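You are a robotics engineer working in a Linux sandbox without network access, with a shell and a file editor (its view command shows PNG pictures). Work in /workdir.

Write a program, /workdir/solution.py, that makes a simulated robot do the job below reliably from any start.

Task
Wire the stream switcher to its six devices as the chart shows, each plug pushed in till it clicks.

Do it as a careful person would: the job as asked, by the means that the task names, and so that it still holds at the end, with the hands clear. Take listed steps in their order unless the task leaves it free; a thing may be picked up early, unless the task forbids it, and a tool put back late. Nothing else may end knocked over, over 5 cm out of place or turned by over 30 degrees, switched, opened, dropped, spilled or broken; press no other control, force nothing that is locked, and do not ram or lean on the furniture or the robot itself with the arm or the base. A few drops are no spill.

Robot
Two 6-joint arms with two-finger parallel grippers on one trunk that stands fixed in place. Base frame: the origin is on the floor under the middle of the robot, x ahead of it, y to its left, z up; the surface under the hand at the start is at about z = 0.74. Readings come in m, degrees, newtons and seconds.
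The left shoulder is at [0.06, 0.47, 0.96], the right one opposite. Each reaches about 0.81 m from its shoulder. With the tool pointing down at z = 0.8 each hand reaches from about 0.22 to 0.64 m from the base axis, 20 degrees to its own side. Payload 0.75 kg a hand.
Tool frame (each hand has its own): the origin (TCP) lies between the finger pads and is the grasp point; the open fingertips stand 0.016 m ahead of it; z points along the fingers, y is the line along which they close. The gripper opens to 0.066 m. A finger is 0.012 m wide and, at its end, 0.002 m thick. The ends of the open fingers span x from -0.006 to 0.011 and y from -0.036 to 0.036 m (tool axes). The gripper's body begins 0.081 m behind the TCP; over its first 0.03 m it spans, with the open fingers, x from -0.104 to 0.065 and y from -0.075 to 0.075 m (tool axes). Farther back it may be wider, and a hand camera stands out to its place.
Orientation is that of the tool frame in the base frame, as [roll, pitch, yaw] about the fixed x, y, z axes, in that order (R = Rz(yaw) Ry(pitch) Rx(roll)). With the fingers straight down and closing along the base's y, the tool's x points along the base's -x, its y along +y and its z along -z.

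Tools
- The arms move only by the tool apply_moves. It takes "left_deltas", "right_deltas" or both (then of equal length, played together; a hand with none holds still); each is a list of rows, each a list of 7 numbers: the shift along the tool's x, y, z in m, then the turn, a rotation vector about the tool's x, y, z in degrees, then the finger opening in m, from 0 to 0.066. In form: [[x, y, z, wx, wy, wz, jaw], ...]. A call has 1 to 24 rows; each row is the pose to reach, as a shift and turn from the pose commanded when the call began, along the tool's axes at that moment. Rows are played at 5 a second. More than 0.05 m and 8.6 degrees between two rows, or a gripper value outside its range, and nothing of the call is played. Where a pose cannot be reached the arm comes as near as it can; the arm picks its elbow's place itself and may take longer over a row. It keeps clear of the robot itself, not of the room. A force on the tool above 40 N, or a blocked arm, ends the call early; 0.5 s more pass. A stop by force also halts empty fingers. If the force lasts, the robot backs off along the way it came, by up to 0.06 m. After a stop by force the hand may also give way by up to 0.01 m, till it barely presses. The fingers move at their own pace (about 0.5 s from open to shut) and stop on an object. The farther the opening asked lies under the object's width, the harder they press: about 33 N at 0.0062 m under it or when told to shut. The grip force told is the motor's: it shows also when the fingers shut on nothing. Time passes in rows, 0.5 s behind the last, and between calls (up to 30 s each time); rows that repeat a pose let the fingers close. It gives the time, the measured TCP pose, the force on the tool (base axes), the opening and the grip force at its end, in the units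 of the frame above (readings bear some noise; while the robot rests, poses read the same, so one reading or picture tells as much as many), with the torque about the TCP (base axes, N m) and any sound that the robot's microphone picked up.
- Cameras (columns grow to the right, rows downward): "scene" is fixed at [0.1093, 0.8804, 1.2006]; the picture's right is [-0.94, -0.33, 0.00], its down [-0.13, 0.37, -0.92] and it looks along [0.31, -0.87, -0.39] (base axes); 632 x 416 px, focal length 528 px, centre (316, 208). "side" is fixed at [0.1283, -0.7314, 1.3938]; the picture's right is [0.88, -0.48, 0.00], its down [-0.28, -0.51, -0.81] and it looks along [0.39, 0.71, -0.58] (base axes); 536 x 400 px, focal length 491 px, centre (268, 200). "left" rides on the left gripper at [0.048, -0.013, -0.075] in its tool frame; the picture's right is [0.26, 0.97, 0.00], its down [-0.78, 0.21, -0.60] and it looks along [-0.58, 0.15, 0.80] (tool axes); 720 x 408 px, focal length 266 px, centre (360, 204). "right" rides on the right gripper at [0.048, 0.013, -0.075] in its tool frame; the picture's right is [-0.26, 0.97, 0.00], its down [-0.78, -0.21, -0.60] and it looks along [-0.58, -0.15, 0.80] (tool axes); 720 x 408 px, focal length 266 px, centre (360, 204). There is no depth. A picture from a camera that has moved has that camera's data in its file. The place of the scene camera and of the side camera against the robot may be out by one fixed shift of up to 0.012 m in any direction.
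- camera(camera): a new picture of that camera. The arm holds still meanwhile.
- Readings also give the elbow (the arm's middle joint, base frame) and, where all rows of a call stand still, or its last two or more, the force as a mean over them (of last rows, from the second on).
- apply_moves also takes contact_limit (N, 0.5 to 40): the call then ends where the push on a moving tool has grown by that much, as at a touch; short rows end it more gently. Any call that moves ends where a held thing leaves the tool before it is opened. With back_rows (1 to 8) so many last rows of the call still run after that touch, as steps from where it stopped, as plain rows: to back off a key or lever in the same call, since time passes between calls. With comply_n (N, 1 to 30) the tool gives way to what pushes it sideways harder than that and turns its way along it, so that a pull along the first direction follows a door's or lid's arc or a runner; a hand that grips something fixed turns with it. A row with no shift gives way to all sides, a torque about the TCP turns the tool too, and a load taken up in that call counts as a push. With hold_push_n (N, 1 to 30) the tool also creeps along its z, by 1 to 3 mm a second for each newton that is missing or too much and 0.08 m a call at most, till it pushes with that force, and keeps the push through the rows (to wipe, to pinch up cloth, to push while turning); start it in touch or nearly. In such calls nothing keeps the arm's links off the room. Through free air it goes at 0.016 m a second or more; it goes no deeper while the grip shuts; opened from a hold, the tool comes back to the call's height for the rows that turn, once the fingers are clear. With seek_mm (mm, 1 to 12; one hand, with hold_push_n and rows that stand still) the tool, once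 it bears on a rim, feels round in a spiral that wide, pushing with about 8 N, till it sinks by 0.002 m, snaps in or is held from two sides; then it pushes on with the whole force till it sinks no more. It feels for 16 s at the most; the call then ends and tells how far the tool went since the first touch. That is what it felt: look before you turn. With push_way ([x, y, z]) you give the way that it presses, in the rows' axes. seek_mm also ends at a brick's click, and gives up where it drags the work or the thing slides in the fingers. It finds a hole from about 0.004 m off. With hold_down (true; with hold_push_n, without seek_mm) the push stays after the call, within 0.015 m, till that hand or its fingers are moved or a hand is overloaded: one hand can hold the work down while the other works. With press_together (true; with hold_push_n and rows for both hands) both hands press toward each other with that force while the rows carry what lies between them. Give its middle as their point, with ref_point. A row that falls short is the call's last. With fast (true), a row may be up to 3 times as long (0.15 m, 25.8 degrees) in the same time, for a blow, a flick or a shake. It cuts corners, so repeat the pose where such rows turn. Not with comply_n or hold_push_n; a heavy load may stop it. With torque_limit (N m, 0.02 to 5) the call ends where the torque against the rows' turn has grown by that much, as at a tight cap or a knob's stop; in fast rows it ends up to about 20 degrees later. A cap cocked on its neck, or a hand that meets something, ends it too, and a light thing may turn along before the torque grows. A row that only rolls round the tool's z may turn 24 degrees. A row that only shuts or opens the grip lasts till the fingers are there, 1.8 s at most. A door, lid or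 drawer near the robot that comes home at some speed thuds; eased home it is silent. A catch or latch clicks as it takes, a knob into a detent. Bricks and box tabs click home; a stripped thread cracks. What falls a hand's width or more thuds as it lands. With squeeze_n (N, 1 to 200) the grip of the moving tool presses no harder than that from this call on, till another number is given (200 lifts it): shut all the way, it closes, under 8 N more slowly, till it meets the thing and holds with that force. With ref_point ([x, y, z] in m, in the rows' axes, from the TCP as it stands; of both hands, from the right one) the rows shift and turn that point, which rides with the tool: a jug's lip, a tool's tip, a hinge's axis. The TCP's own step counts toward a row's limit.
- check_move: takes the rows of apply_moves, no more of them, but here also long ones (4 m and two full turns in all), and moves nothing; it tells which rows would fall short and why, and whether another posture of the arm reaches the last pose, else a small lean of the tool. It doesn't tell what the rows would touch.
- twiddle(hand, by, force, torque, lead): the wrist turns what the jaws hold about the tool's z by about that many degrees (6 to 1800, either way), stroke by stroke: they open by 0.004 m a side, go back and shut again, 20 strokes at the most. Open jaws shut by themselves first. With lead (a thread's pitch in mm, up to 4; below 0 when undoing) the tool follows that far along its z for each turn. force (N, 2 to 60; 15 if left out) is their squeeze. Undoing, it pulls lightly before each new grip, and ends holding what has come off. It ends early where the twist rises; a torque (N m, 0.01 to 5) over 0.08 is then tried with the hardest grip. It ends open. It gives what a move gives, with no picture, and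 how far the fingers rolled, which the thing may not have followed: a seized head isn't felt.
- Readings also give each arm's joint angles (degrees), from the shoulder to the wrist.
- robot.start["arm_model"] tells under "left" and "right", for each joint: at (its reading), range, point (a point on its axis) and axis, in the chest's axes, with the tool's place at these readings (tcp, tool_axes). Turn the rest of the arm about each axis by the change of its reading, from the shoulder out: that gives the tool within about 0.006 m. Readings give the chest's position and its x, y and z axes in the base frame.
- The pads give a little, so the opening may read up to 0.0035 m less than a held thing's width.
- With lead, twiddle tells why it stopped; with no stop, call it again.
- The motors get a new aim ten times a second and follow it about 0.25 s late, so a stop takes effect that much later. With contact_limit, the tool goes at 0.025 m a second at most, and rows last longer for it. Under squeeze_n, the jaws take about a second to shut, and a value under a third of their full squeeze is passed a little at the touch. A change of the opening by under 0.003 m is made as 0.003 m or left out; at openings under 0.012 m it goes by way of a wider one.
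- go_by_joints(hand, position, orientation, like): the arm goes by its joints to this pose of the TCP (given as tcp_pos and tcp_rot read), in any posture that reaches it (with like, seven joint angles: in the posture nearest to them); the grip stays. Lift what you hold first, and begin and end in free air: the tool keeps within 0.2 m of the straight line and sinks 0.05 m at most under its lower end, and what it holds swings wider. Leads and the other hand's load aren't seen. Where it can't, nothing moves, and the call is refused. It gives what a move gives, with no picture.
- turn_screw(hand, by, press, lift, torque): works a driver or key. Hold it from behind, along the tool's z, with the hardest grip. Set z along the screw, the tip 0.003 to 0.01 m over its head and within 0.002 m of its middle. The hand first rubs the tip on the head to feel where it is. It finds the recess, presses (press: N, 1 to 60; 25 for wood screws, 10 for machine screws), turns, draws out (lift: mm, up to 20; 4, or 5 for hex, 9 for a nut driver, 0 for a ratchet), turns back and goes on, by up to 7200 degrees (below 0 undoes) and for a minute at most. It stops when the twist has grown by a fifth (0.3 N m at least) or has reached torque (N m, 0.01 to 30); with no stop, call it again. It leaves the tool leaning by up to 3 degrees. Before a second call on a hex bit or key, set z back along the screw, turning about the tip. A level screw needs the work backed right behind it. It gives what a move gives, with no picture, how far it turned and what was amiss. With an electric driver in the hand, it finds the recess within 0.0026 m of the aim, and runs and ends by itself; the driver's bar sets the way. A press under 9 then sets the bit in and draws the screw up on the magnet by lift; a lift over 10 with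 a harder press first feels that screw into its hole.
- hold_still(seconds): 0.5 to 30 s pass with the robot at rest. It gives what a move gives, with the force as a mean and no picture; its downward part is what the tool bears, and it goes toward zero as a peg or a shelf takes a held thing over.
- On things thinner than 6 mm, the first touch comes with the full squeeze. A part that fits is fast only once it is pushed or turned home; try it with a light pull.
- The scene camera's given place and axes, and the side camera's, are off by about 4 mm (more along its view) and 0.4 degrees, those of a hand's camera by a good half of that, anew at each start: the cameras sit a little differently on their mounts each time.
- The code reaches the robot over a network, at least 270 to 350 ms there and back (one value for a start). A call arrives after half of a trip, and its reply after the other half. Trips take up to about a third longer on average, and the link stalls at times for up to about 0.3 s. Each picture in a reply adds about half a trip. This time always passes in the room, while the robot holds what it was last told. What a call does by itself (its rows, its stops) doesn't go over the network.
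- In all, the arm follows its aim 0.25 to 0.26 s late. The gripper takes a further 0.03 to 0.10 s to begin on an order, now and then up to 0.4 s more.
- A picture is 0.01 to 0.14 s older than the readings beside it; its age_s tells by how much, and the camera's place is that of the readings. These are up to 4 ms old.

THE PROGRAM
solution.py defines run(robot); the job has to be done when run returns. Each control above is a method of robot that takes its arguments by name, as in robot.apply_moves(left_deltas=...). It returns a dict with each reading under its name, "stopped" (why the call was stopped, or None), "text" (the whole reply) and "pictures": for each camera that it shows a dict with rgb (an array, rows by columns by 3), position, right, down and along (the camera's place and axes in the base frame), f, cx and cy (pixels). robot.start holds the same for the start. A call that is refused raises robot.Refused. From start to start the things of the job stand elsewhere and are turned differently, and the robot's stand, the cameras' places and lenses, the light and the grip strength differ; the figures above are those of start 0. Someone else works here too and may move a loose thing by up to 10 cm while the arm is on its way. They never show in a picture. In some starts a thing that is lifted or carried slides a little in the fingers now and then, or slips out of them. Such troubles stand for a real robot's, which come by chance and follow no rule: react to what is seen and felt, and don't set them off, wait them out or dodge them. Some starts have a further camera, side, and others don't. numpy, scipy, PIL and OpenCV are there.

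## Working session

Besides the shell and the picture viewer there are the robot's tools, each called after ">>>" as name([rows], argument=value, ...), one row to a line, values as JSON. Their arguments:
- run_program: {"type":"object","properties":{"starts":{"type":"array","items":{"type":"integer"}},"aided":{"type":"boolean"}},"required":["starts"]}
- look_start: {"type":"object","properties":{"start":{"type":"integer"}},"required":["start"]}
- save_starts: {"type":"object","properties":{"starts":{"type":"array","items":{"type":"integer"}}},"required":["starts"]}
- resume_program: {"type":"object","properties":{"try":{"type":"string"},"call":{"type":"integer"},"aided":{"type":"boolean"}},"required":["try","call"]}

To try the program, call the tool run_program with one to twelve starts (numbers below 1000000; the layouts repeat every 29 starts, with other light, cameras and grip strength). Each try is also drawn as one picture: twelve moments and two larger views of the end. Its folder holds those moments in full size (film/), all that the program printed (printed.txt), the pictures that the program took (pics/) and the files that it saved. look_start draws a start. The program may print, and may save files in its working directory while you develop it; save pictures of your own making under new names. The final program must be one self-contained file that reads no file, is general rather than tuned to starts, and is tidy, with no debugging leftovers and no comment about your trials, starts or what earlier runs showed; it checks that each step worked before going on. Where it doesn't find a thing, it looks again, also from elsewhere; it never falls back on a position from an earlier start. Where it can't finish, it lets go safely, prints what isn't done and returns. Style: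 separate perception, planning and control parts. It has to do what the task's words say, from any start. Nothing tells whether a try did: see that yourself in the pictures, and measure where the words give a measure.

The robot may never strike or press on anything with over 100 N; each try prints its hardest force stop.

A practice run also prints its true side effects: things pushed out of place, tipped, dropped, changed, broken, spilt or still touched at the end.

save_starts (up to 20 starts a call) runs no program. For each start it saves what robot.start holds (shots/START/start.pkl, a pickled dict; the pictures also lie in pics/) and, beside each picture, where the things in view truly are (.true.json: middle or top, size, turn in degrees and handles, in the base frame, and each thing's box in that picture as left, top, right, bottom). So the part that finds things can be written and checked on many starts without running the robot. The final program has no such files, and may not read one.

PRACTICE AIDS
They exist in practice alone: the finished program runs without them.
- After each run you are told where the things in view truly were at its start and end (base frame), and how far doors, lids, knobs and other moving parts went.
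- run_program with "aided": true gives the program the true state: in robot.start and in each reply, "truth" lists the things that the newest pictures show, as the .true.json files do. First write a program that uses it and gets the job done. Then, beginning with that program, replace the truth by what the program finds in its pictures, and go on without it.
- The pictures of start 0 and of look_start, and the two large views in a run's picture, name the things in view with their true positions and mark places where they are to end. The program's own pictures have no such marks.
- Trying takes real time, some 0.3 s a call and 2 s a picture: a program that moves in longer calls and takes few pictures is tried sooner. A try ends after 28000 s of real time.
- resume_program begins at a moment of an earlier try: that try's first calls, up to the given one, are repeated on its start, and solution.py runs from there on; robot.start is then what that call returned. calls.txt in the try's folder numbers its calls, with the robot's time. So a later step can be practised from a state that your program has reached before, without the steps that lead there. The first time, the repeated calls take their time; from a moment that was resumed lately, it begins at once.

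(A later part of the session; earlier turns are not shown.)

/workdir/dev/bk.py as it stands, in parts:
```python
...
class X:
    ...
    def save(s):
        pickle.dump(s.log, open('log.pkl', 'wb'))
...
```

```bash
cd /workdir && cat dev/green.py; grep -n "class Plugging" -A 260 src/p8*.py | head -400
```

```text
import sys,glob,cv2,numpy as np
from PIL import Image
tiles=[]
for run in sys.argv[1:]:
    F=sorted((f for f in glob.glob(f'/workdir/runs/{run}/pics/*.png') if not f.split('/')[-1].startswith('000')),key=lambda f:int(f.split('/')[-1].split('_')[0]))[-13:]
    sc=[]
    for f in F:
        im=np.array(Image.open(f).convert('RGB')); h=cv2.cvtColor(im,cv2.COLOR_RGB2HSV)
        g=(abs(h[...,0].astype(int)-63)<12)&(h[...,1]>80)&(h[...,2]>40)
        sc.append(g[20:220,290:430].sum())
    for k in np.argsort(sc)[::-1][:3]:
        t=np.ascontiguousarray(np.array(Image.open(F[k]).convert('RGB'))[0:240,220:500])
        cv2.putText(t,run[9:]+' '+F[k].split('/')[-1][:-4],(2,12),0,0.42,(255,255,0),1); tiles.append(t)
cols=6
while len(tiles)%cols: tiles.append(np.zeros_like(tiles[0]))
Image.fromarray(np.vstack([np.hstack(tiles[i:i+cols]) for i in range(0,len(tiles),cols)])).save('/workdir/view/a.png')
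127:class Plugging:
128-    """Guides the held plug into a socket and pushes it home. Offsets are those of its tip in the socket's frame."""
129-
130-    SIDEWAYS = np.array([0, 1, 1, 0.6, 0.6, 0.6])
131-    ALONG = np.eye(6)[0]
132-    # Sideways places and heights that are tried in turn; the tip's height is the less sure.
133-    TRIES = MM * np.array([(0, 0), (0, 0.5), (0, -1), (0, 1.5), (0.8, 0), (-0.8, 0), (0, -2), (0, 2.5)])
134-    RUB_FORCE, RUB_RADIUS, ROCK_ANGLE = 4, 2 * MM, 3 * DEG
135-
136-    def __init__(self, arm, box):
137-        self.arm, self.box, self.colour = arm, box, arm.held.colour
138-        self.bias = np.zeros(6)
139-        self.unseen, self.deepest = np.zeros(2), 0
140-        self.clicks = arm.rig.heard["click"]
141-
142-    @property
143-    def socket(self):
144-        return self.arm.survey.socket(self.box, self.colour)
145-
146-    @property
147-    def offset(self):
148-        return untwist(inverse(self.socket) @ self.arm.pose @ tip_of(self.arm.held))
149-
150-    @property
151-    def depth(self):
152-        """How far the tip is surely inside; the box may have gone along with its unseen travel."""
153-        return self.offset[0] - self.unseen[0]
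154-
155-    @property
156-    def clicked(self):
157-        return self.arm.rig.heard["click"] > self.clicks
158-
159-    def tool_for(self, offset):
160-        return self.socket @ twist(offset) @ inverse(tip_of(self.arm.held))
161-
162-    def aim(self, offset, force=0.0, way=(1, 0, 0)):
163-        axes = self.socket[:3, :3]
164-        return self.arm.pressing(self.tool_for(offset + self.bias), axes @ way, force * axes[:, 0],
165-                                 self.arm.held.pose[:3, 3])
166-
167-    def watch(self, drawn=0.0):
168-        """Look at the plug and at the box, which may have been pushed or drawn along; tells whether both were seen."""
169-        arm = self.arm
170-        if self.offset[0] > 2 * MM:
171-            arm.rest()  # a click during a picture would go unheard
172-        check_grip(arm, self.colour)
173-        arm.grasped = arm.grasped._replace(engaged=self.offset[0] > -MM)
174-        ahead, aside = self.unseen
175-        alongs = np.r_[np.linspace(0, ahead, 1 + int(ahead / (3 * MM) + 0.7)), -np.arange(3 * MM, drawn, 3 * MM)]
176-        moves = [np.r_[self.socket[:2, :2] @ move, 0]
177-                 for move in product(alongs, (0, aside) if abs(aside) > 2 * MM else (0,))]
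178-        seen = arm.look(self.box, moves).fits[self.box] > 0
179-        if seen:
180-            self.unseen, self.deepest = np.zeros(2), max(self.deepest, self.offset[0])
181-        if arm.held.share < 0.45 and self.offset[0] < -2 * MM:
182-            raise Setback("the plug has left its place in the fingers")
183-        return seen and arm.held.share > 0.3
184-
185-    def stand_off(self):
186-        """Hold the plug back, up and aside, where the camera sees the socket well."""
187-        arm = self.arm
188-        for rise, aside in product((18, 32), (12, -12)):
189-            arm.move(self.tool_for(MM * np.array([-25, SIDE[arm.hand] * aside, rise, 0, 0, 0])), pace=0.02)
190-            if self.watch():
191-                break
192-        else:
193-            raise Setback("the socket cannot be made out")
194-        arm.survey.places.setdefault(self.box, arm.survey.box(self.box))
195-        home = self.tool_for(tip_length(self.colour) * self.ALONG)
196-        if (reach_margin(arm.survey, arm.hand, home) < -2 * DEG
197-                or not is_clear(arm.survey, frame((-2 * MM, 0, 5 * MM)) @ home)):
198-            raise Setback("the plug cannot be pushed home with this grip")
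199-
200-    def line_up(self, wanted):
201-        """Come straight at the socket and stop just before it, till the tip is where it is wanted."""
202-        arm = self.arm
203-        for done, gain in enumerate((0.8, 0.6, 0.5, 0.4, 0.4, 0.4, 0.4)):
204-            back = self.aim(wanted - 12 * MM * self.ALONG, way=(-1, 0, 0))
205-            near = self.aim(wanted - 3.5 * MM * self.ALONG)
206-            arm.play(between(arm.aim, back, 0.008) + between(back, near, 0.004) + [near])
207-            self.bias -= gain * (self.offset - wanted) * self.SIDEWAYS
208-            if done == 0:
209-                self.watch()
210-            miss = self.offset - wanted
211-            if length(miss[1:3]) < (0.9 + 0.2 * done) * MM and length(miss[3:]) < (1.2 + 0.2 * done) * DEG:
212-                return
213-        if length(miss[1:3]) > 3.5 * MM:
214-            raise Setback("something holds the plug off its socket")
215-
216-    def press(self, aims):
217-        """Play some aims that push the plug; returns how far it went."""
218-        arm = self.arm
219-        before, reading = self.offset, length(arm.force)
220-        try:
221-            arm.play(aims + aims[-1:] * 2)
222-        finally:
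223-            gone = (self.offset - before)[:2]
224-            self.unseen += max(gone[0], 0), gone[1]
225-        if reading > 25 and length(arm.force) < 0.3 * reading and not self.clicked:
226-            arm.relax()
227-            raise Stopped("the robot has let off the push")
228-        check_grip(arm, self.colour)
229-        return gone[0]
230-
231-    def thrust(self, offset, force, pace=0.006):
232-        return self.press(between(self.arm.aim, self.aim(offset, force), pace))
233-
234-    def rub(self, offset):
235-        """Rub the tip round on the plate with a light push, so that it can drop into the socket."""
236-        aims = []
237-        for share in np.linspace(0, 1, 21):
238-            radius, angle = self.RUB_RADIUS * np.sin(np.pi * share) ** 0.7, 5 * np.pi * share
239-            outward, onward = (np.array([0, np.cos(turn), np.sin(turn)]) for turn in (angle, angle + np.pi / 2))
240-            aims.append(self.aim(offset + radius * np.r_[outward, 0, 0, 0], self.RUB_FORCE, onward + [0.2, 0, 0]))
241-        return self.press(aims + [self.aim(offset, self.RUB_FORCE)])
242-
243-    def rock(self, offset, force):
244-        """Rock the plug round its tip under a push, which frees it where it has wedged."""
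245-        shares = np.linspace(0, 1, 17)
246-        tilts = np.c_[np.cos(4 * np.pi * shares), np.sin(4 * np.pi * shares)] * np.sin(np.pi * shares)[:, None]
247-        return self.press([self.aim(offset + np.r_[0, 0, 0, 0, self.ROCK_ANGLE * tilt], force) for tilt in tilts])
248-
249-    def enter(self, wanted):
250-        """Bring the tip to the socket with a gentle push; tells whether it went in."""
251-        force, ahead, rubs, steer = 0, 2 * MM, 2, np.zeros(2)
252-        for step in range(22):
253-            offset = np.r_[ahead, wanted[1:3] + steer, 0, 0, 0]
254-            if force == self.RUB_FORCE and rubs and self.depth < 1.5 * MM:
255-                gone, rubs = self.rub(offset), rubs - 1
256-            else:
257-                gone = self.thrust(offset, force, 0.006 if step else 0.0015)
258-                force += 2 * (gone < 0.8 * MM)
259-            if not self.clicked and self.unseen[0] > (1 if force < 9 else 0.3) * MM:
260-                self.watch()
261-            if self.clicked or self.depth > 3 * MM:
262-                return True
263-            ahead = self.offset[0] + (2 if gone > MM and force < 5 else 1) * MM
264-            astray = (self.offset - wanted)[1:3]
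265-            if self.depth < 1.5 * MM:
266-                steer = np.clip(steer - astray * max(0, 1 - 1.2 * MM / length(astray)), -3 * MM, 3 * MM)
267-                if length(astray) > 2.5 * MM and force > self.RUB_FORCE:
268-                    break
269-            if force > (18 if self.depth > 1.2 * MM else 11):
270-                break
271-        self.ease()
272-        return self.unseen[0] > 1.5 * MM and self.watch() and self.depth > 3 * MM
273-
274-    def drive(self, most):
275-        """Push a plug whose tip is inside ever harder, till it clicks or will not go on; long tips wedge sooner."""
276-        force, strained, gone = 0, 0, 2 * MM
277-        wanted, wedging = np.clip(self.offset[1:3], -1.8 * MM, 1.8 * MM), 10 if tip_length(self.colour) > 0.02 else 18
278-        for _ in range(60):
279-            if self.clicked or strained > 4 or force > most:
280-                break
281-            offset = np.r_[self.offset[0] + (2 if gone > MM and force < 5 else 1) * MM, wanted, 0, 0, 0]
282-            gone = (self.rock if gone < 0.8 * MM and force >= wedging else self.thrust)(offset, force)
283-            if not self.clicked and self.unseen[0] > 6 * MM:
284-                self.watch()
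285-            if gone < 0.8 * MM and length(self.arm.force) > 33:
286-                strained += 1
287-            elif gone < 0.8 * MM:
288-                force += 2
289-
290-    def push_home(self, most):
291-        """Drive the plug in, and begin afresh after a stop for as long as that brings it on."""
292-        for _ in range(3):
293-            before = self.offset[0]
294-            with suppress(Stopped):
295-                self.drive(most)
296-            self.ease()
297-            if self.clicked or not self.watch() or self.offset[0] < before + 2 * MM:
298-                return
299-
300-    def ease(self):
301-        """Take the push off without drawing the plug back; a plug that has clicked tells where its box is."""
302-        arm, survey, before = self.arm, self.arm.survey, self.offset
303-        if length(arm.force) > 8:
304-            axis = self.socket[:3, 0]
305-            with suppress(Stopped):
306-                arm.play(between(arm.aim, arm.pressing(arm.pose, axis * 0.01, axis), 0.02))
307-        self.unseen[0] += max(self.offset[0] - before[0], 0)
308-        if self.clicked:
309-            shift = self.offset[:2] - [tip_length(self.colour), 0]
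310-            moved = survey.part(self.box) + [*self.socket[:2, :2] @ (shift * (abs(shift) > 2.5 * MM)), 0]
311-            survey.estimate = survey.loosened(self.box, (2 * MM, 1.5 * MM, 2 * DEG), moved)
312-
313-    def learn_from_touch(self):
314-        """A tip that meets the plate early or late is farther from the camera or nearer to it than it seems."""
315-        arm, late = self.arm, self.depth - np.clip(self.depth, -0.5 * MM, 1.8 * MM)
316-        if -4 * MM < late < MM and self.unseen[0] < MM:
317-            view = middle_of(arm.held) - arm.survey.mount(arm.hand)[:3, 3]
318-            arm.held = arm.grasped = shifted(arm.grasped, frame(-late * view / length(view)))
319-
320-    def withdraw(self):
321-        """Draw the tip back from the socket; tells whether it came out rather than taking the box along."""
322-        before = self.offset
323-        back = self.aim(before * [0, 1, 1, 0, 0, 0] - 12 * MM * self.ALONG, way=(-1, 0, 0))
324-        self.arm.play(between(self.arm.aim, back, 0.005))
325-        self.watch((before - self.offset + 2 * MM)[0] * (before[0] > 2.5 * MM))
326-        return self.offset[0] < 0
327-
328-    def run(self):
329-        """Returns once the plug is in its socket, clicked or not; a deep one is not pulled, lest the box come along."""
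330-        carry(self.arm, self.socket @ frame((-tip_length(self.colour) - 0.025, 0, 0)))
331-        self.arm.look()
332-        clearly_seen = None
333-        for across in self.TRIES:
334-            if clearly_seen is None or self.unseen.any() or length(self.socket[:2, 3] - clearly_seen) > 2.5 * MM:
335-                self.stand_off()
336-                clearly_seen = self.socket[:2, 3]
337-            wanted = np.r_[0, across, 0, 0, 0]
338-            self.line_up(wanted)
339-            with suppress(Stopped):
340-                if self.enter(wanted):
341-                    self.push_home(36)
342-                else:
343-                    self.learn_from_touch()
344-            self.ease()
345-            deep = max(self.deepest, self.offset[0]) > 0.55 * tip_length(self.colour)
346-            if self.clicked or deep or not self.withdraw():
347-                return
348-        raise Setback("the plug does not go in")
349-
350-    def finish(self, most):
351-        """Push on a plug that is in its socket already."""
352-        self.watch()
353-        self.push_home(most)
354-
355-    def put_back(self):
356-        """Shove a box toward its place by its plug; not all the way, as the cord that has pulled it may be taut."""
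357-        arm, survey = self.arm, self.arm.survey
358-        box = survey.box(self.box)
359-        in_hand = inverse(arm.pose) @ box
360-        goal = box @ twist(0.7 * untwist(inverse(box) @ survey.places[self.box]))
361-        with suppress(Stopped):
362-            arm.move(goal @ inverse(in_hand), pace=0.003)
363-        box = arm.pose @ in_hand
364-        survey.estimate = survey.loosened(self.box, (4 * MM, 4 * MM, 4 * DEG), (*box[:2, 3], heading_of(box)))
```

```bash
cd /workdir && python3 dev/green.py 030_start2003 030_start2004 030_start2005 030_start2006 030_start2007 030_start2008 030_start2009 030_start2010 030_start2011 030_start2020 030_start2021 && cp view/a.png view/green.png && python3 - <<'E'
import glob,cv2,numpy as np
from PIL import Image
F=sorted((f for f in glob.glob('/workdir/runs/030_start2026/pics/*_right.png') if 1700<=int(f.split('/')[-1].split('_')[0])<=1870),key=lambda f:int(f.split('/')[-1].split('_')[0]))
print(len(F))
idx=np.linspace(0,len(F)-1,20).astype(int)
tiles=[]
for k in idx:
    t=cv2.resize(np.array(Image.open(F[k]).convert('RGB')),None,fx=.55,fy=.55)
    cv2.putText(t,F[k].split('/')[-1][:-4],(2,12),0,0.45,(255,255,0),1); tiles.append(t)
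Image.fromarray(np.vstack([np.hstack(tiles[i:i+4]) for i in range(0,20,4)])).save('/workdir/view/fail.png')
E
```

```text
47
```

View /workdir/view/green.png

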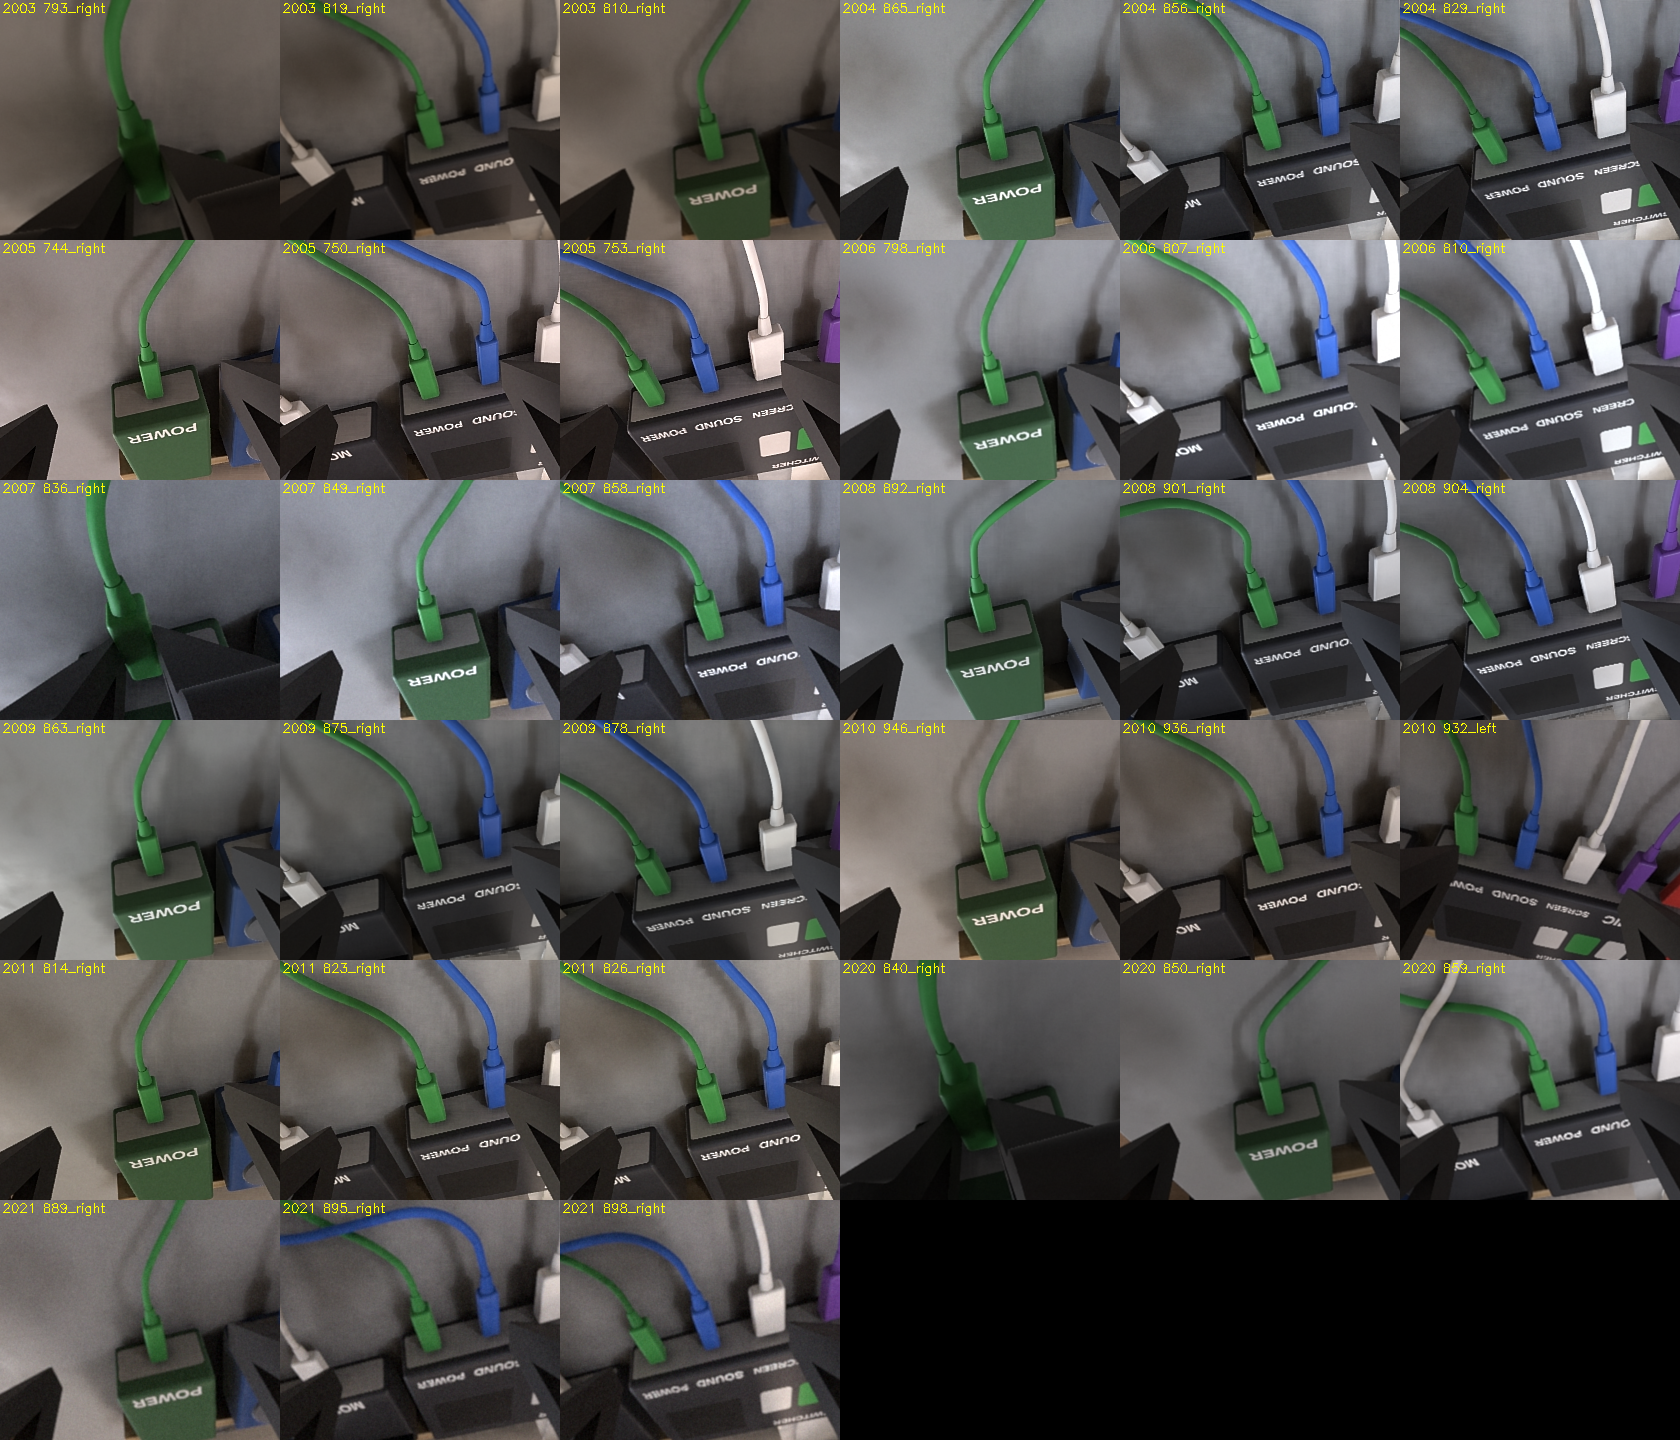

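View /workdir/view/fail.png

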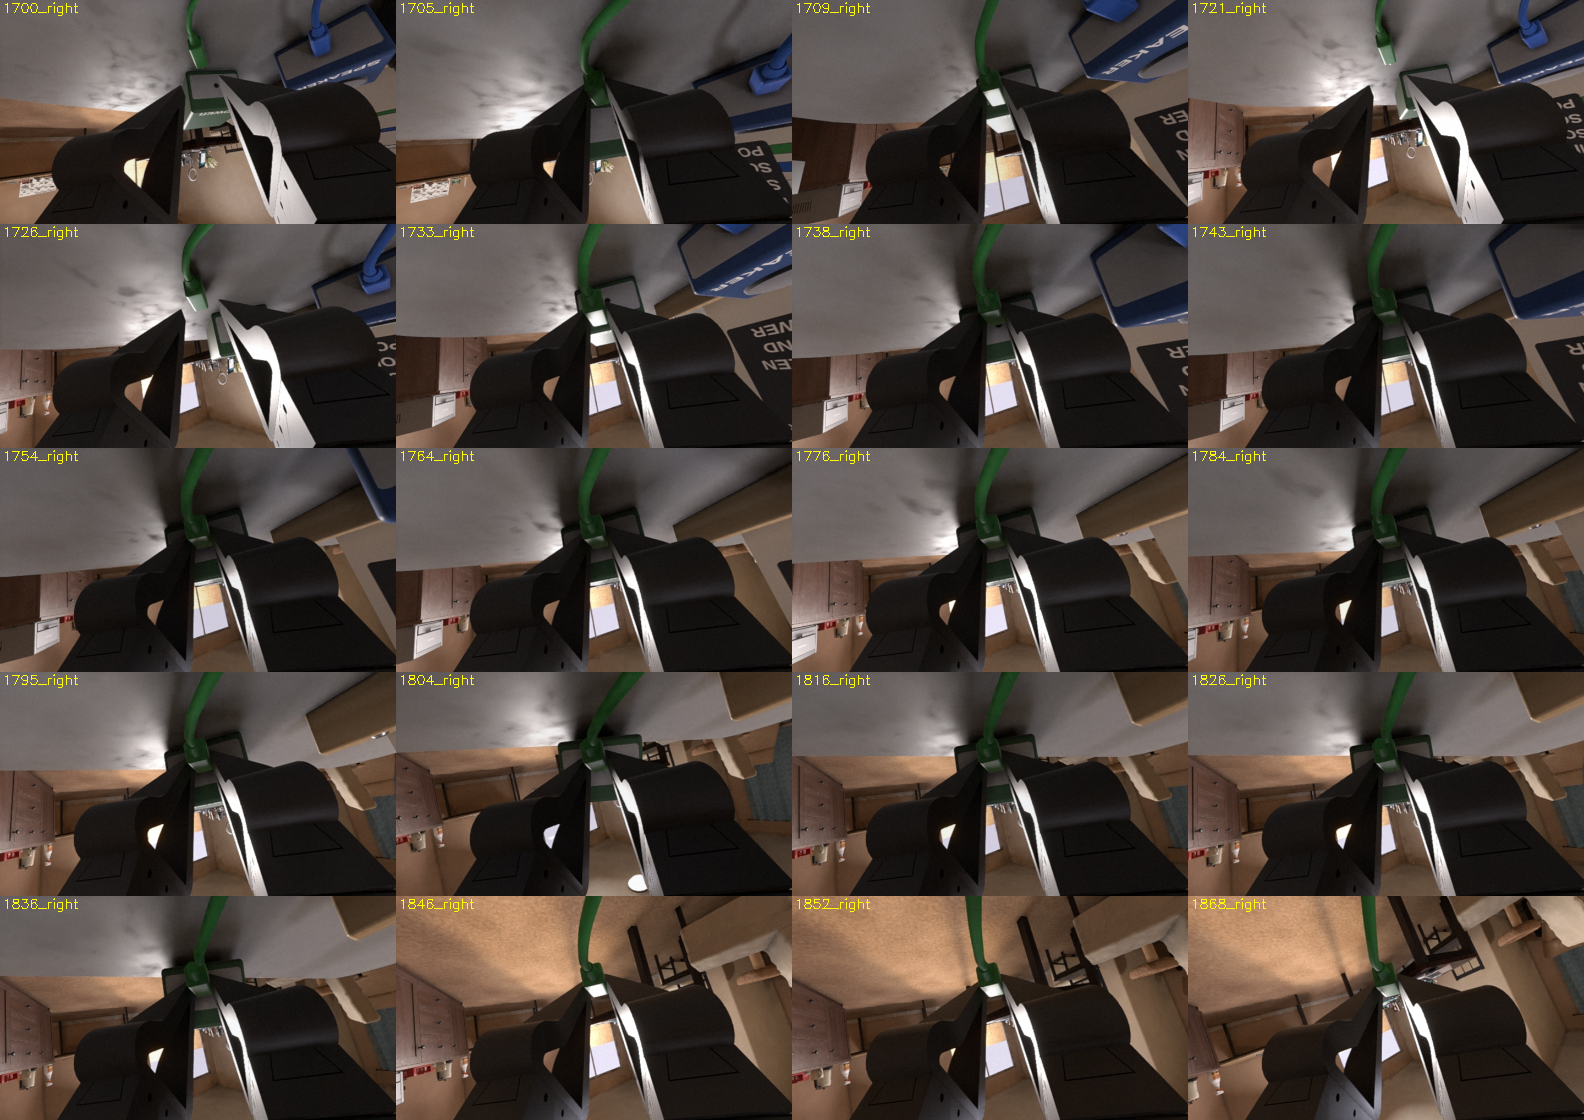

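```bash
cd /workdir && sed -n 1,500p src/p9*.py
```

```text
# ---------------------------------------------------------------- the job

class Scout:
    """Moves the hands' cameras about to find the boxes and the plugs, with one arm out at a time."""

    # Where the cameras are pointed till the switcher has been found: straight ahead, at arm's length.
    AHEAD = (0.52, 0.02, 0)
    # Views of the row of boxes: how far beside the switcher, height over the table, lean and heading (degrees).
    ROW_VIEWS = ((0.08, 0.16, 20, 0), (0.20, 0.16, 20, 0), (0.33, 0.16, 12, 0), (0.21, 0.12, 30, -15),
                 (0.10, 0.11, 38, 10))
    MORE_ROW_VIEWS = ((0.44, 0.15, 8, 0), (0.26, 0.13, 20, 0), (0.38, 0.13, 10, -10), (0.02, 0.13, 35, 0))

    def __init__(self, rig, table):
        self.rig, self.survey, self.table = rig, rig.survey, table
        self.busy = None

    def park(self, hand, aside=0.33):
        self.rig.arms[hand].anchor(tool_at(0.30, SIDE[hand] * aside, TABLE + 0.24))

    def arm(self, hand):
        """One arm to work with; the other gets out of its way."""
        if self.busy not in (None, hand):
            self.park(self.busy)
        self.busy = hand
        return self.rig.arms[hand]

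    def over(self, x, y, hand=None, height=0.17):
        """An arm brought to where its camera looks down on a place."""
        arm = self.arm(hand or (self.busy if abs(y) < 0.03 else "left" if y > 0 else "right"))
        arm.anchor(view_over(self.survey, arm.hand, x, y, height))
        return arm

    def view_table(self, x, y, hand=None, height=0.17):
        self.table.update(self.over(x, y, hand, height).look())

    def view_row(self, hand, views):
        """Look for the boxes; returns how many of the views bore out the arm's fix."""
        arm, survey, side, agreed = self.arm(hand), self.survey, SIDE[hand], 0
        for aside, height, lean, heading in views:
            x, y, _ = survey.part("switcher") if survey.known else self.AHEAD
            view = min(0.46, x - 0.07), y + side * aside, height, lean * DEG, side * heading * DEG
            with suppress(Stopped):
                arm.move(view_pose(survey, hand, *view), jaw=0.0)
            arm.rest()
            sight = arm.look()
            fits = max(sight.fits.values(), default=0) > 0.85
            if fits or hand not in survey.locked and survey.lock(sight):
                survey.discover(sight, [box for box in BOXES if box not in survey.known])
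            agreed += fits
        with suppress(Stopped):
            arm.move(raised(arm.pose, 0.04), jaw=OPEN)
        return agreed

    def take_bearings(self, hand):
        """Fix an arm on the row of boxes; a fix that the other views do not bear out is taken back."""
        survey = self.survey
        before = survey.estimate, survey.known, survey.locked
        for views in (self.ROW_VIEWS, self.ROW_VIEWS[::-1] + self.MORE_ROW_VIEWS, self.MORE_ROW_VIEWS[::-1] * 2):
            survey.estimate, survey.known, survey.locked = deepcopy(before)
            if self.view_row(hand, views) >= 2:
                return True
        return False

    def look_round(self):
        """Find the boxes and the plugs; tells whether both arms have their bearings."""
        survey = self.survey
        for hand, arm in self.rig.arms.items():
            for aside in (0.33, 0.39, 0.45):
                self.park(hand, aside)
                if survey.fit_fingers(arm.look()):
                    break
        for hand in HANDS:
            if not self.take_bearings(hand):
                return False
            x, y, _ = survey.part("switcher")
            for aside in np.arange(0.06, SIDE[hand] * y + 0.46, 0.15):
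                self.view_table(x - 0.09, SIDE[hand] * aside, hand)
        for hand, shift in product(reversed(HANDS), (0, 0.03)):
            if len(survey.known) < len(BOXES):
                self.view_row(hand, np.add(self.MORE_ROW_VIEWS, (shift, shift / 2, 0, 0)))
        return True

    def find_hooks(self):
        """The pairs of leads, lying side by side, whose loops are hooked into one another."""
        table, hooks = self.table, []
        leads = sorted((colour for colour in CHART if table.loose[colour]), key=table.middle)
        for pair in zip(leads, leads[1:]):
            inner = min(product(*(table.loose[colour] for colour in pair)),
                        key=lambda plugs: abs(middle_of(plugs[0])[1] - middle_of(plugs[1])[1]))
            x, y, _ = np.mean([place(flattened(plug).pose, (-0.15, 0, 0)) for plug in inner], 0)
            hooks.append(hook_in(Plan(self.survey, self.over(x, y).look(), Plan.FLAT), pair))
        return [hook for hook in hooks if hook]

    def search(self, colour, attempt, most=None):
        """Look for a lead's missing plugs, beginning where one was last seen; tells whether all are found."""
        (x, y, _), near = self.survey.part("switcher"), self.table.last_seen[colour]
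        views = [(x - distance, y + aside + 0.04 * (attempt % 3))
                 for distance, aside in product((0.07, 0.18), np.arange(-0.48, 0.45, 0.12))]
        for view in sorted([near, *views], key=lambda view: length(view - near))[:most]:
            self.view_table(*view, None, (0.17, 0.13)[attempt % 2])
            if not self.table.misses(colour):
                return True
        return False

    def view_socket(self, box, colour):
        """The plug in a socket, or None; and whether the socket is seen to be open."""
        survey = self.survey
        arm = self.over(*survey.socket(box, colour)[:2, 3])
        for lean, aside, height in ((20, 0, 0.115), (12, 0.025, 0.115), (28, -0.025, 0.115), (5, 0, 0.15)):
            x, y = survey.socket(box, colour)[:2, 3]
            arm.move(view_over(survey, arm.hand, x - 0.02, y + aside, height, lean * DEG))
            sight = arm.look()
            seat = seat_of(survey, sight, box, colour) if sight.fits.get(box, 0) > 0.6 else (None, False)
            if not any(seat) and (refind_by_plug(survey, sight, box, colour) or survey.refind(sight, box, 0.88)):
                seat = seat_of(survey, sight, box, colour)
            if any(seat):
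                break
        return seat


class Job:
    """Plugs in one lead after another, then looks at every socket."""

    # After so many setbacks a lead waits for the others; after three times as many it is given up.
    PATIENCE = 7
    TIME_LIMIT = 3600

    def __init__(self, robot):
        self.rig = Rig(robot)
        self.survey, self.table = self.rig.survey, Table(self.rig.survey)
        self.scout = Scout(self.rig, self.table)
        # Sockets whose plug has clicked; may have been pulled since; is to be looked at now; is to be looked at last.
        self.home, self.tugged, self.doubtful, self.unchecked = set(), set(), set(), set()
        self.setbacks, self.presses, self.shoves, self.cleared, self.sought = (Counter() for _ in range(5))
        self.history = {colour: [] for colour in CHART}
        self.begun = None

    def arm_for(self, step):
        """The arm for a step, which leaves nothing on the table or in the sockets sure."""
        self.table.doubt_all()
        self.unchecked = set(self.survey.filled)
        if step.grip.hand != self.scout.busy:
            self.scout.over(*middle_of(step.plug)[:2], step.grip.hand)
        return self.scout.arm(step.grip.hand)

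    def perform(self, step):
        arm, colour, outcome = self.arm_for(step), step.plug.colour, "missed"
        try:
            if step.grip in CORD_GRIPS:
                outcome = "dragged"
                drag(arm, step)
                return
            grasp(arm, step)
            lift(arm, step.pull)
            self.table.forget(step.plug)
            outcome = "failed"
            if step.spot:
                lay_down(arm, step.spot)
                self.table.loose[colour].append(step.spot)
                outcome = "laid"
            else:
                plugging = Plugging(arm, step.box)
                plugging.run()
                self.note_plugged((step.box, colour), plugging.clicked)
                outcome = "plugged"
        except Reversed:
            self.table.turn_round(step.plug)
        except Setback as setback:
            self.recover(arm, step, isinstance(setback, Caught))
        finally:
            self.history[colour].append((step.grip, outcome))
            self.setbacks[colour] += {"plugged": 0, "laid": 0.25, "dragged": 0.5}.get(outcome, 1)
            let_go(arm)

    def note_plugged(self, socket, clicked):
        self.survey.filled.add(socket)
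        self.unchecked.add(socket)
        (self.home if clicked else self.doubtful).add(socket)

    def recover(self, arm, step, snagged):
        """Lay down a plug that is still held: on a free spot near by or, if it is caught, where it is."""
        if arm.held is None:
            return
        plug = shifted(arm.held, arm.pose)
        spot, (x, y, _) = flattened(plug), middle_of(plug)
        self.table.forget(step.plug)
        if not holds(arm, plug.colour):
            if step.box and length(tip_of(plug)[:3, 3] - self.survey.socket(step.box, plug.colour)[:3, 3]) < 0.035:
                self.note_plugged((step.box, plug.colour), False)
                self.table.last_seen[plug.colour] = np.array([x, y])
                return
        else:
            with suppress(Setback):
                if not snagged:
                    spot = spot_near(self.table, plug, step.grip)
                    carry(arm, spot.pose)
                elif tip_of(plug)[0, 3] > self.survey.fronts(y) - 0.015:
                    spot = shifted(spot, frame((self.survey.fronts(y) - 0.025 - tip_of(plug)[0, 3], 0, 0)))
                lower(arm, spot)
        self.table.loose[plug.colour].append(spot)

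    def check(self, socket):
        """Look at a plug that should be home: note it if it is out, push it on, or put its box back if need be."""
        box, colour = socket
        plug, is_open = self.scout.view_socket(box, colour)
        trusted = socket in self.home - self.tugged
        self.tugged.discard(socket)
        if plug is None:
            if is_open or not trusted:
                self.survey.filled.discard(socket)
                self.home.discard(socket)
                self.table.last_seen[colour] = self.survey.socket(box, colour)[:2, 3] - [0.04, 0]
                self.setbacks[colour] += 1
            return
        gap = -place(inverse(self.survey.socket(box, colour)), plug.pose[:3, 3])[0]
        if gap > (1.8 + 0.2 * self.presses[socket]) * MM:
            self.home.discard(socket)
        elif self.presses[socket]:
            self.home.add(socket)
        if socket not in self.home and self.presses[socket] < 4:
            self.presses[socket] += 1
            with self.holding(plug, box) as plugging:
                plugging.finish(14 if trusted else 24)
                if plugging.clicked:
                    self.home.add(socket)
        elif self.survey.is_astray(box) and self.shoves[box] < 3:
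            self.shoves[box] += 1
            with self.holding(plug, box) as plugging:
                plugging.put_back()

    @contextmanager
    def holding(self, plug, box):
        """Hold a plug that sticks in a box for a while; it is to be looked at again afterwards."""
        self.doubtful.add((box, plug.colour))
        pushes = plugging_costs(self.survey, box, plug.colour)
        if not pushes:
            raise Setback("no grip reaches the plug")
        step = Step(plug, min(pushes, key=pushes.get), 5 * MM, 0, box, None)
        arm = self.arm_for(step)
        try:
            grasp(arm, step)
            yield Plugging(arm, box)
        finally:
            let_go(arm)

    def uncover(self, colour):
        """Draw a plug that is nowhere to be seen from under what covers it, by the cord from its lead's other end."""
        table = self.table
        for socket in [socket for socket in self.survey.filled if socket[1] == colour]:
            plug, cord = far_end(trace_cord(table, Plug(colour, self.survey.socket(*socket), engaged=True)))
            step = Handling(table, plug, self.history[colour]).drag(cord)
            if step:
                table.last_seen[colour] = middle_of(step.spot)[:2]
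                self.perform(step)
        table.doubt_all()

    def find(self, colour):
        """Search for a lead's plugs if one is missing; tells whether all are known."""
        found = not self.table.misses(colour) or self.scout.search(colour, int(self.setbacks[colour]))
        self.setbacks[colour] += 1.5 * (not found)
        return found

    def refresh(self, plugs):
        """Look again at the nearest of some plugs that may have moved; tells whether there was any."""
        stale = [plug for plug in plugs if not self.table.is_fresh(plug)]
        if stale:
            plug = min(stale, key=lambda plug: abs(middle_of(plug)[1] - self.rig.arms[self.scout.busy].pose[1, 3]))
            self.scout.view_table(*middle_of(plug)[:2])
            if not self.table.is_fresh(plug):
                self.table.forget(plug)
        return bool(stale)

    def unhook(self, upper, lower):
        """Part two hooked leads: the upper one's inner plug hops over the lower one's, and then that one over it."""
        table, hopped = self.table, False
        way = np.sign(table.middle(lower) - table.middle(upper))
        for _ in range(24):
            if not (self.find(upper) and self.find(lower)):
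                return
            row = sorted(table.loose[upper] + table.loose[lower], key=lambda plug: way * middle_of(plug)[1])
            if self.refresh(row):
                continue
            mixed = row[1].colour == lower
            if (row[0].colour, row[3].colour) != (upper, lower) or hopped and not mixed:
                return
            hopped, step = mixed, hop(table, row, way)
            if not step:
                return
            self.perform(step)

    def work_on(self, colour, later):
        """One step for a lead: find its plugs, clear the way of its cord, or bring a plug on."""
        table = self.table
        if not self.find(colour) and not table.loose[colour]:
            return self.uncover(colour)
        for lead in later:
            if table.misses(lead) and self.sought[colour, lead] < 3:
                self.sought[colour, lead] += 1 if self.scout.search(lead, 1, 4) else 3
                return
        paths = [cord_path(self.survey, lead) for lead in (colour, *later)]
        moves = [move for lead in later for move in clearings(table, paths[0], lead)
                 if self.cleared[colour, lead] < 4]
        near = [plug for lead in later for plug in table.loose[lead] if is_endangered(paths[0], plug, 0.02)]
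        if self.refresh(table.loose[colour] + near + [move[0] for move in moves]):
            return
        for plug, stretch in moves:
            self.cleared[colour, plug.colour] += 1
            step = Handling(table, plug).aside(stretch, paths[:1 + later.index(plug.colour)])
            if step:
                return self.perform(step)
        for plug, box in moves_of(table, colour):
            step = Handling(table, plug, self.history[colour]).to_socket(box)
            if step:
                self.begun = colour
                return self.perform(step)
        self.setbacks[colour] += 2
        table.doubt_all()

    def advance(self):
        """Do the next thing that is due; tells whether there was any."""
        if self.rig.heard.pop("pop", 0):
            self.doubtful |= self.survey.filled
            self.tugged |= self.survey.filled
        rounds = {colour: self.setbacks[colour] // self.PATIENCE for colour, lead in CHART.items()
                  if self.table.wanted(colour) and lead.device in self.survey.known}
        colours = [colour for colour in rounds if rounds[colour] == min(*rounds.values(), 2)]
        due = self.doubtful or not colours and self.unchecked
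        if due:
            here = self.rig.arms[self.scout.busy].pose[1, 3]
            socket = min(due, key=lambda socket: abs(self.survey.socket(*socket)[1, 3] - here))
            self.doubtful.discard(socket)
            self.unchecked.discard(socket)
            with suppress(Setback):
                self.check(socket)
        elif colours:
            first, *later = sorted(lead_order(self.table, colours), key=lambda colour: colour != self.begun)
            try:
                self.work_on(first, later + [colour for colour in rounds if colour not in colours])
            except Setback:
                self.setbacks[first] += 1
        else:
            return False
        return True

    def run(self):
        try:
            if self.scout.look_round():
                with suppress(Setback):
                    for hook in self.scout.find_hooks():
                        self.unhook(*hook)
                while self.rig.reply["time"] < self.TIME_LIMIT and self.advance():
                    pass
        except Setback as setback:
            print(f"The work cannot go on: {setback}.")
        finally:
            for hand, arm in self.rig.arms.items():
                let_go(arm)
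                with suppress(Setback):
                    self.scout.park(hand)
            for box, colour in SOCKETS:
                if (box, colour) not in self.home:
                    print(f"Not done: the {colour} lead is not clicked into the {box}.")
            for box in filter(self.survey.is_astray, self.survey.places):
                print(f"Not done: the {box} is not back in its place.")


def run(robot):
    Job(robot).run()
```

```bash
cd /workdir && sed -n 1,200p src/p4*.py; sed -n 360,400p src/p8*.py; grep -n "class Setback" -B2 -A8 src/p*.py
```

```text
# ---------------------------------------------------------------- perception: arms and boxes

class Survey:
    """Running estimate of how each arm's readings err and of where the boxes stand.

    For each arm: an offset for every joint, the camera's misplacement on the hand, and a small
    rest that holds only near the present pose. For each box: x, y and heading.
    """

    ARM_SPREAD = np.r_[[1.2 * DEG] * 3, [3 * DEG] * 3, [2.5 * MM] * 3, [0.3 * DEG] * 3,
                       [0.6 * MM] * 3, [0.2 * DEG] * 3]
    UNKNOWN = np.array([0.1, 0.1, 6 * DEG])

    def __init__(self, chains, mounts):
        self.chains, self.mounts = chains, mounts
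        self.index = {hand: np.arange(18) + 18 * k for k, hand in enumerate(HANDS)}
        self.index.update({box: np.arange(3) + 36 + 3 * k for k, box in enumerate(BOXES)})
        spread = np.r_[self.ARM_SPREAD, self.ARM_SPREAD, np.tile(self.UNKNOWN, len(BOXES)), 2 * MM]
        self.estimate = Estimate(np.zeros(len(spread)), np.diag(spread ** 2))
        self.known, self.locked, self.filled = [], set(), set()
        self.last_joints, self.places = {}, {}

    def part(self, name, state=None):
        return (self.estimate.value if state is None else state)[self.index[name]]

    def correction(self, hand, joints, state=None):
        """The frames before and behind a read tool pose that make it the true one."""
        state = self.estimate.value if state is None else state
        errors, chain = self.part(hand, state), self.chains[hand]
        before = chain.forward(joints + errors[:6]) @ inverse(chain.forward(joints))
        before[2, 3] += state[-1]
        return before, twist(errors[12:])

    def tool(self, hand, joints, read_pose, state=None):
        before, behind = self.correction(hand, joints, state)
        return before @ read_pose @ behind

    def joints_for(self, hand, goal, near):
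        """The joint readings at which the tool truly is at a goal, and by how much they miss it."""
        errors = self.part(hand)
        goal = frame((0, 0, -self.estimate.value[-1])) @ goal @ inverse(twist(errors[12:]))
        joints, miss = self.chains[hand].solve(goal, near + errors[:6])
        return joints - errors[:6], miss

    def mount(self, hand, state=None):
        return twist(self.part(hand, state)[6:12]) @ self.mounts[hand]

    def tool_in(self, sight, state=None):
        return self.tool(sight.hand, sight.joints, sight.read_pose @ inverse(self.mounts[sight.hand]), state)

    def camera(self, sight, state=None):
        return self.tool_in(sight, state) @ self.mount(sight.hand, state)

    def box(self, box, state=None):
        x, y, heading = self.part(box, state)
        return level((x, y, SOCKET_HEIGHT), heading)

    def socket(self, box, colour):
        return self.box(box) @ frame((0, socket_offsets(box)[colour] * MM, 0))

    def is_astray(self, box):
        """Whether a box has got well away from the place where it stood when the first plug came to it."""
        moved = inverse(self.places.get(box, self.box(box))) @ self.box(box)
        return length(place(moved, BOX_MIDDLE) - BOX_MIDDLE) > 0.042 or abs(heading_of(moved)) > 25 * DEG

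    def fronts(self, ys):
        """How far ahead the row of boxes begins, at some sideways places."""
        fronts = np.full(np.shape(ys), self.part("switcher")[0] + 0.03)
        for box in self.known:
            x, y, heading = self.part(box)
            beside = abs(ys - y) < PLATE_WIDTH[box] * MM / 2 + 0.012
            fronts = np.where(beside, np.minimum(fronts, x - (ys - y) * heading), fronts)
        return fronts

    def loosened(self, box, spread, pose=None):
        """The estimate with more doubt about a box, which may also be given a new pose."""
        value, doubt = self.estimate.value.copy(), self.estimate.spread.copy()
        doubt[self.index[box], self.index[box]] += np.square(spread)
        if pose is not None:
            value[self.index[box]] = pose
        return Estimate(value, doubt)

    def filled_mask(self, sight):
        """Mask of the plugs that are in their sockets."""
        pieces = [place(self.socket(box, colour), piece) for box, colour in self.filled
                  for piece in plug_pieces(colour)[:2]]
        return sight.cover(pieces, inverse(self.camera(sight)), 4)

    def begin(self, sight):
        """Mask the fingers in a new picture and let the arm's local error fade with its travel."""
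        travel = abs(sight.joints - self.last_joints.get(sight.hand, sight.joints)).max()
        self.last_joints[sight.hand] = sight.joints
        keep, local = np.exp(-0.15 - travel / (25 * DEG)), self.index[sight.hand][12:]
        value, spread = self.estimate
        value[local] *= keep
        spread[local] *= keep
        spread[:, local] *= keep
        spread[local, local] += (1 - keep ** 2) * self.ARM_SPREAD[12:] ** 2
        sight.hidden = sight.cover(finger_pieces(sight.jaw), inverse(self.mount(sight.hand)), 3)

    def fit_fingers(self, sight):
        """Find where the camera sits on its hand from the outline of the open, empty fingers; tells whether it did."""
        pieces, free = finger_pieces(sight.jaw), self.index[sight.hand][6:12]

        def edges_of(poses, reach):
            hidden = sight.cover(pieces[2:], poses[0], 8)
            outlines = [sight.outline(piece, poses[0], 5) for piece in pieces[:2]]
            return [join([sight.edges(sight.grey, [part[outline[0][:, 2] > -0.015] for part in outline],
                                      hidden, reach, -1) for outline in outlines])]

        # A lit finger has edges within its outline too, so the fit begins at several places.
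        best = 0.8, None
        for aside, reach in product((0, 3, -3, 5, -5), (16, 10)):
            start = self.estimate.value.copy()
            start[free[1]] += aside * MM
            estimate, [(good, expected)] = fit_edges(
                sight, self.estimate, lambda state: [inverse(self.mount(sight.hand, state))], edges_of,
                (reach, 10, 6, 3, 2), start, free)
            best = max(best, (good / max(expected, 1), estimate), key=lambda entry: entry[0])
        self.estimate = best[1] or self.estimate
        return best[1] is not None

    def spots(self, sight):
        """Possible sockets as rows of x, y, area and pixel."""
        spots, camera = sight.dark_spots(), self.camera(sight)
        rays = sight.rays(spots[:, :2]) @ camera[:3, :3].T
        spots, rays = spots[rays[:, 2] < -0.15], rays[rays[:, 2] < -0.15]
        depth = (SOCKET_HEIGHT - camera[2, 3]) / rays[:, 2]
        area = spots[:, 2] * (depth / sight.focal) ** 2 / abs(rays[:, 0])
        return np.c_[camera[:2, 3] + depth[:, None] * rays[:, :2], area, spots[:, :2]]

    def fit_boxes(self, sight, boxes, prior, reaches, edges_of=None, start=None):
        def poses_of(state):
            world = inverse(self.camera(sight, state))
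            return [world @ self.box(box, state) for box in boxes]

        def plate_edges(poses, reach):
            return [box_edges(sight, box, pose, reach) for box, pose in zip(boxes, poses)]

        free = np.r_[np.concatenate([self.index[name] for name in [sight.hand, *boxes]]), -1]
        return fit_edges(sight, prior, poses_of, edges_of or plate_edges, reaches, start, free)

    def lock(self, sight):
        """First fix of an arm, on the switcher's row of sockets."""
        spots = self.spots(sight)
        for pose, pairs in switcher_guesses(spots)[:4]:
            prior = self.estimate if self.known else self.loosened("switcher", np.zeros(3), pose)
            points = np.repeat([(0, socket_offsets("switcher")[colour] * MM, 0) for colour in pairs], 2, 0)
            pixels = np.repeat(spots[list(pairs.values()), 3:], 2, 0)
            marks = Edges(points, pixels, np.tile(np.eye(2), (len(pairs), 1)), len(points))
            rough, _ = self.fit_boxes(sight, ["switcher"], prior, (200, 30, 8), lambda poses, reach: [marks])
            fine, [(good, expected)] = self.fit_boxes(sight, ["switcher"], prior, (6, 4, 2.5, 2), start=rough.value)
            if good > 70 and good > 0.75 * expected:
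                self.estimate, self.known = fine, self.known or ["switcher"]
                self.locked.add(sight.hand)
                return True
        return False

    def tally(self, sight, box, state=None):
        """Edge points found and expected on a box's sockets, on its plate's long edges and on its two ends."""
        pose = inverse(self.camera(sight, state)) @ self.box(box, state)
        (plate, sign), *sockets = box_outlines(sight, box, pose)
        ends = np.trunc(1.001 * plate[0][:, 1] / (PLATE_WIDTH[box] * MM / 2))
        found = [join([sight.edges(sight.grey, outline, sight.hidden, 2, -1) for outline, _ in sockets])]
        found += [sight.edges(sight.grey, [part[ends == end] for part in plate], sight.hidden, 2, sign)
                  for end in (0, 1, -1)]
        return np.array([(sight.agreement(edges, pose), edges.expected) for edges in found]).T

    def share(self, sight, box, state=None):
        """How well a box fits a picture, from 0 to 1; its many long edges do not outweigh the rest."""
        good, expected = self.tally(sight, box, state)
        weights = np.minimum(expected, (20, 25, 7, 7))
        return weights @ (good / np.maximum(expected, 1)) / max(weights.sum(), 7)

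    def update(self, sight):
        """Refine everything from the known boxes in a picture; returns how well each one fits."""
        counts = {box: self.tally(sight, box)[1].sum() for box in self.known}
        boxes = [box for box in self.known if counts[box] >= 8]
        shares = {}
        while boxes:
            estimate, _ = self.fit_boxes(sight, boxes, self.estimate, (6, 3, 2))
            shares.update({box: self.share(sight, box, estimate.value) for box in boxes})
            worst = min(boxes, key=shares.get)
            if shares[worst] > 0.8:
                self.estimate = estimate
                break
            boxes.remove(worst)
        for box in shares:
            if shares[box] < 0.88 and counts[box] >= 20:
                shares[box] = self.refind(sight, box, max(0.9, shares[box] + 0.1)) or shares[box]
        return shares

    def follow(self, sight, box, moves, spread, least=0.55):
        """Find a box that may have made one of some moves (x, y, heading); returns how well it fits, or 0."""
        best = least, None
        for move in moves:
            prior = self.loosened(box, spread, self.part(box) + move)
            estimate, [(good, _)] = self.fit_boxes(sight, [box], prior, (7, 4, 2.5, 2))
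        goal = box @ twist(0.7 * untwist(inverse(box) @ survey.places[self.box]))
        with suppress(Stopped):
            arm.move(goal @ inverse(in_hand), pace=0.003)
        box = arm.pose @ in_hand
        survey.estimate = survey.loosened(self.box, (4 * MM, 4 * MM, 4 * DEG), (*box[:2, 3], heading_of(box)))
src/p7_arm.py-6-
src/p7_arm.py-7-
src/p7_arm.py:8:class Setback(Exception):
src/p7_arm.py-9-    """A step did not work out; the job goes on from a new look."""
src/p7_arm.py-10-
src/p7_arm.py-11-
src/p7_arm.py-12-class Reversed(Setback):
src/p7_arm.py-13-    """A plug's cord is where its tip was thought to be."""
src/p7_arm.py-14-
src/p7_arm.py-15-
src/p7_arm.py-16-class Caught(Setback):
```

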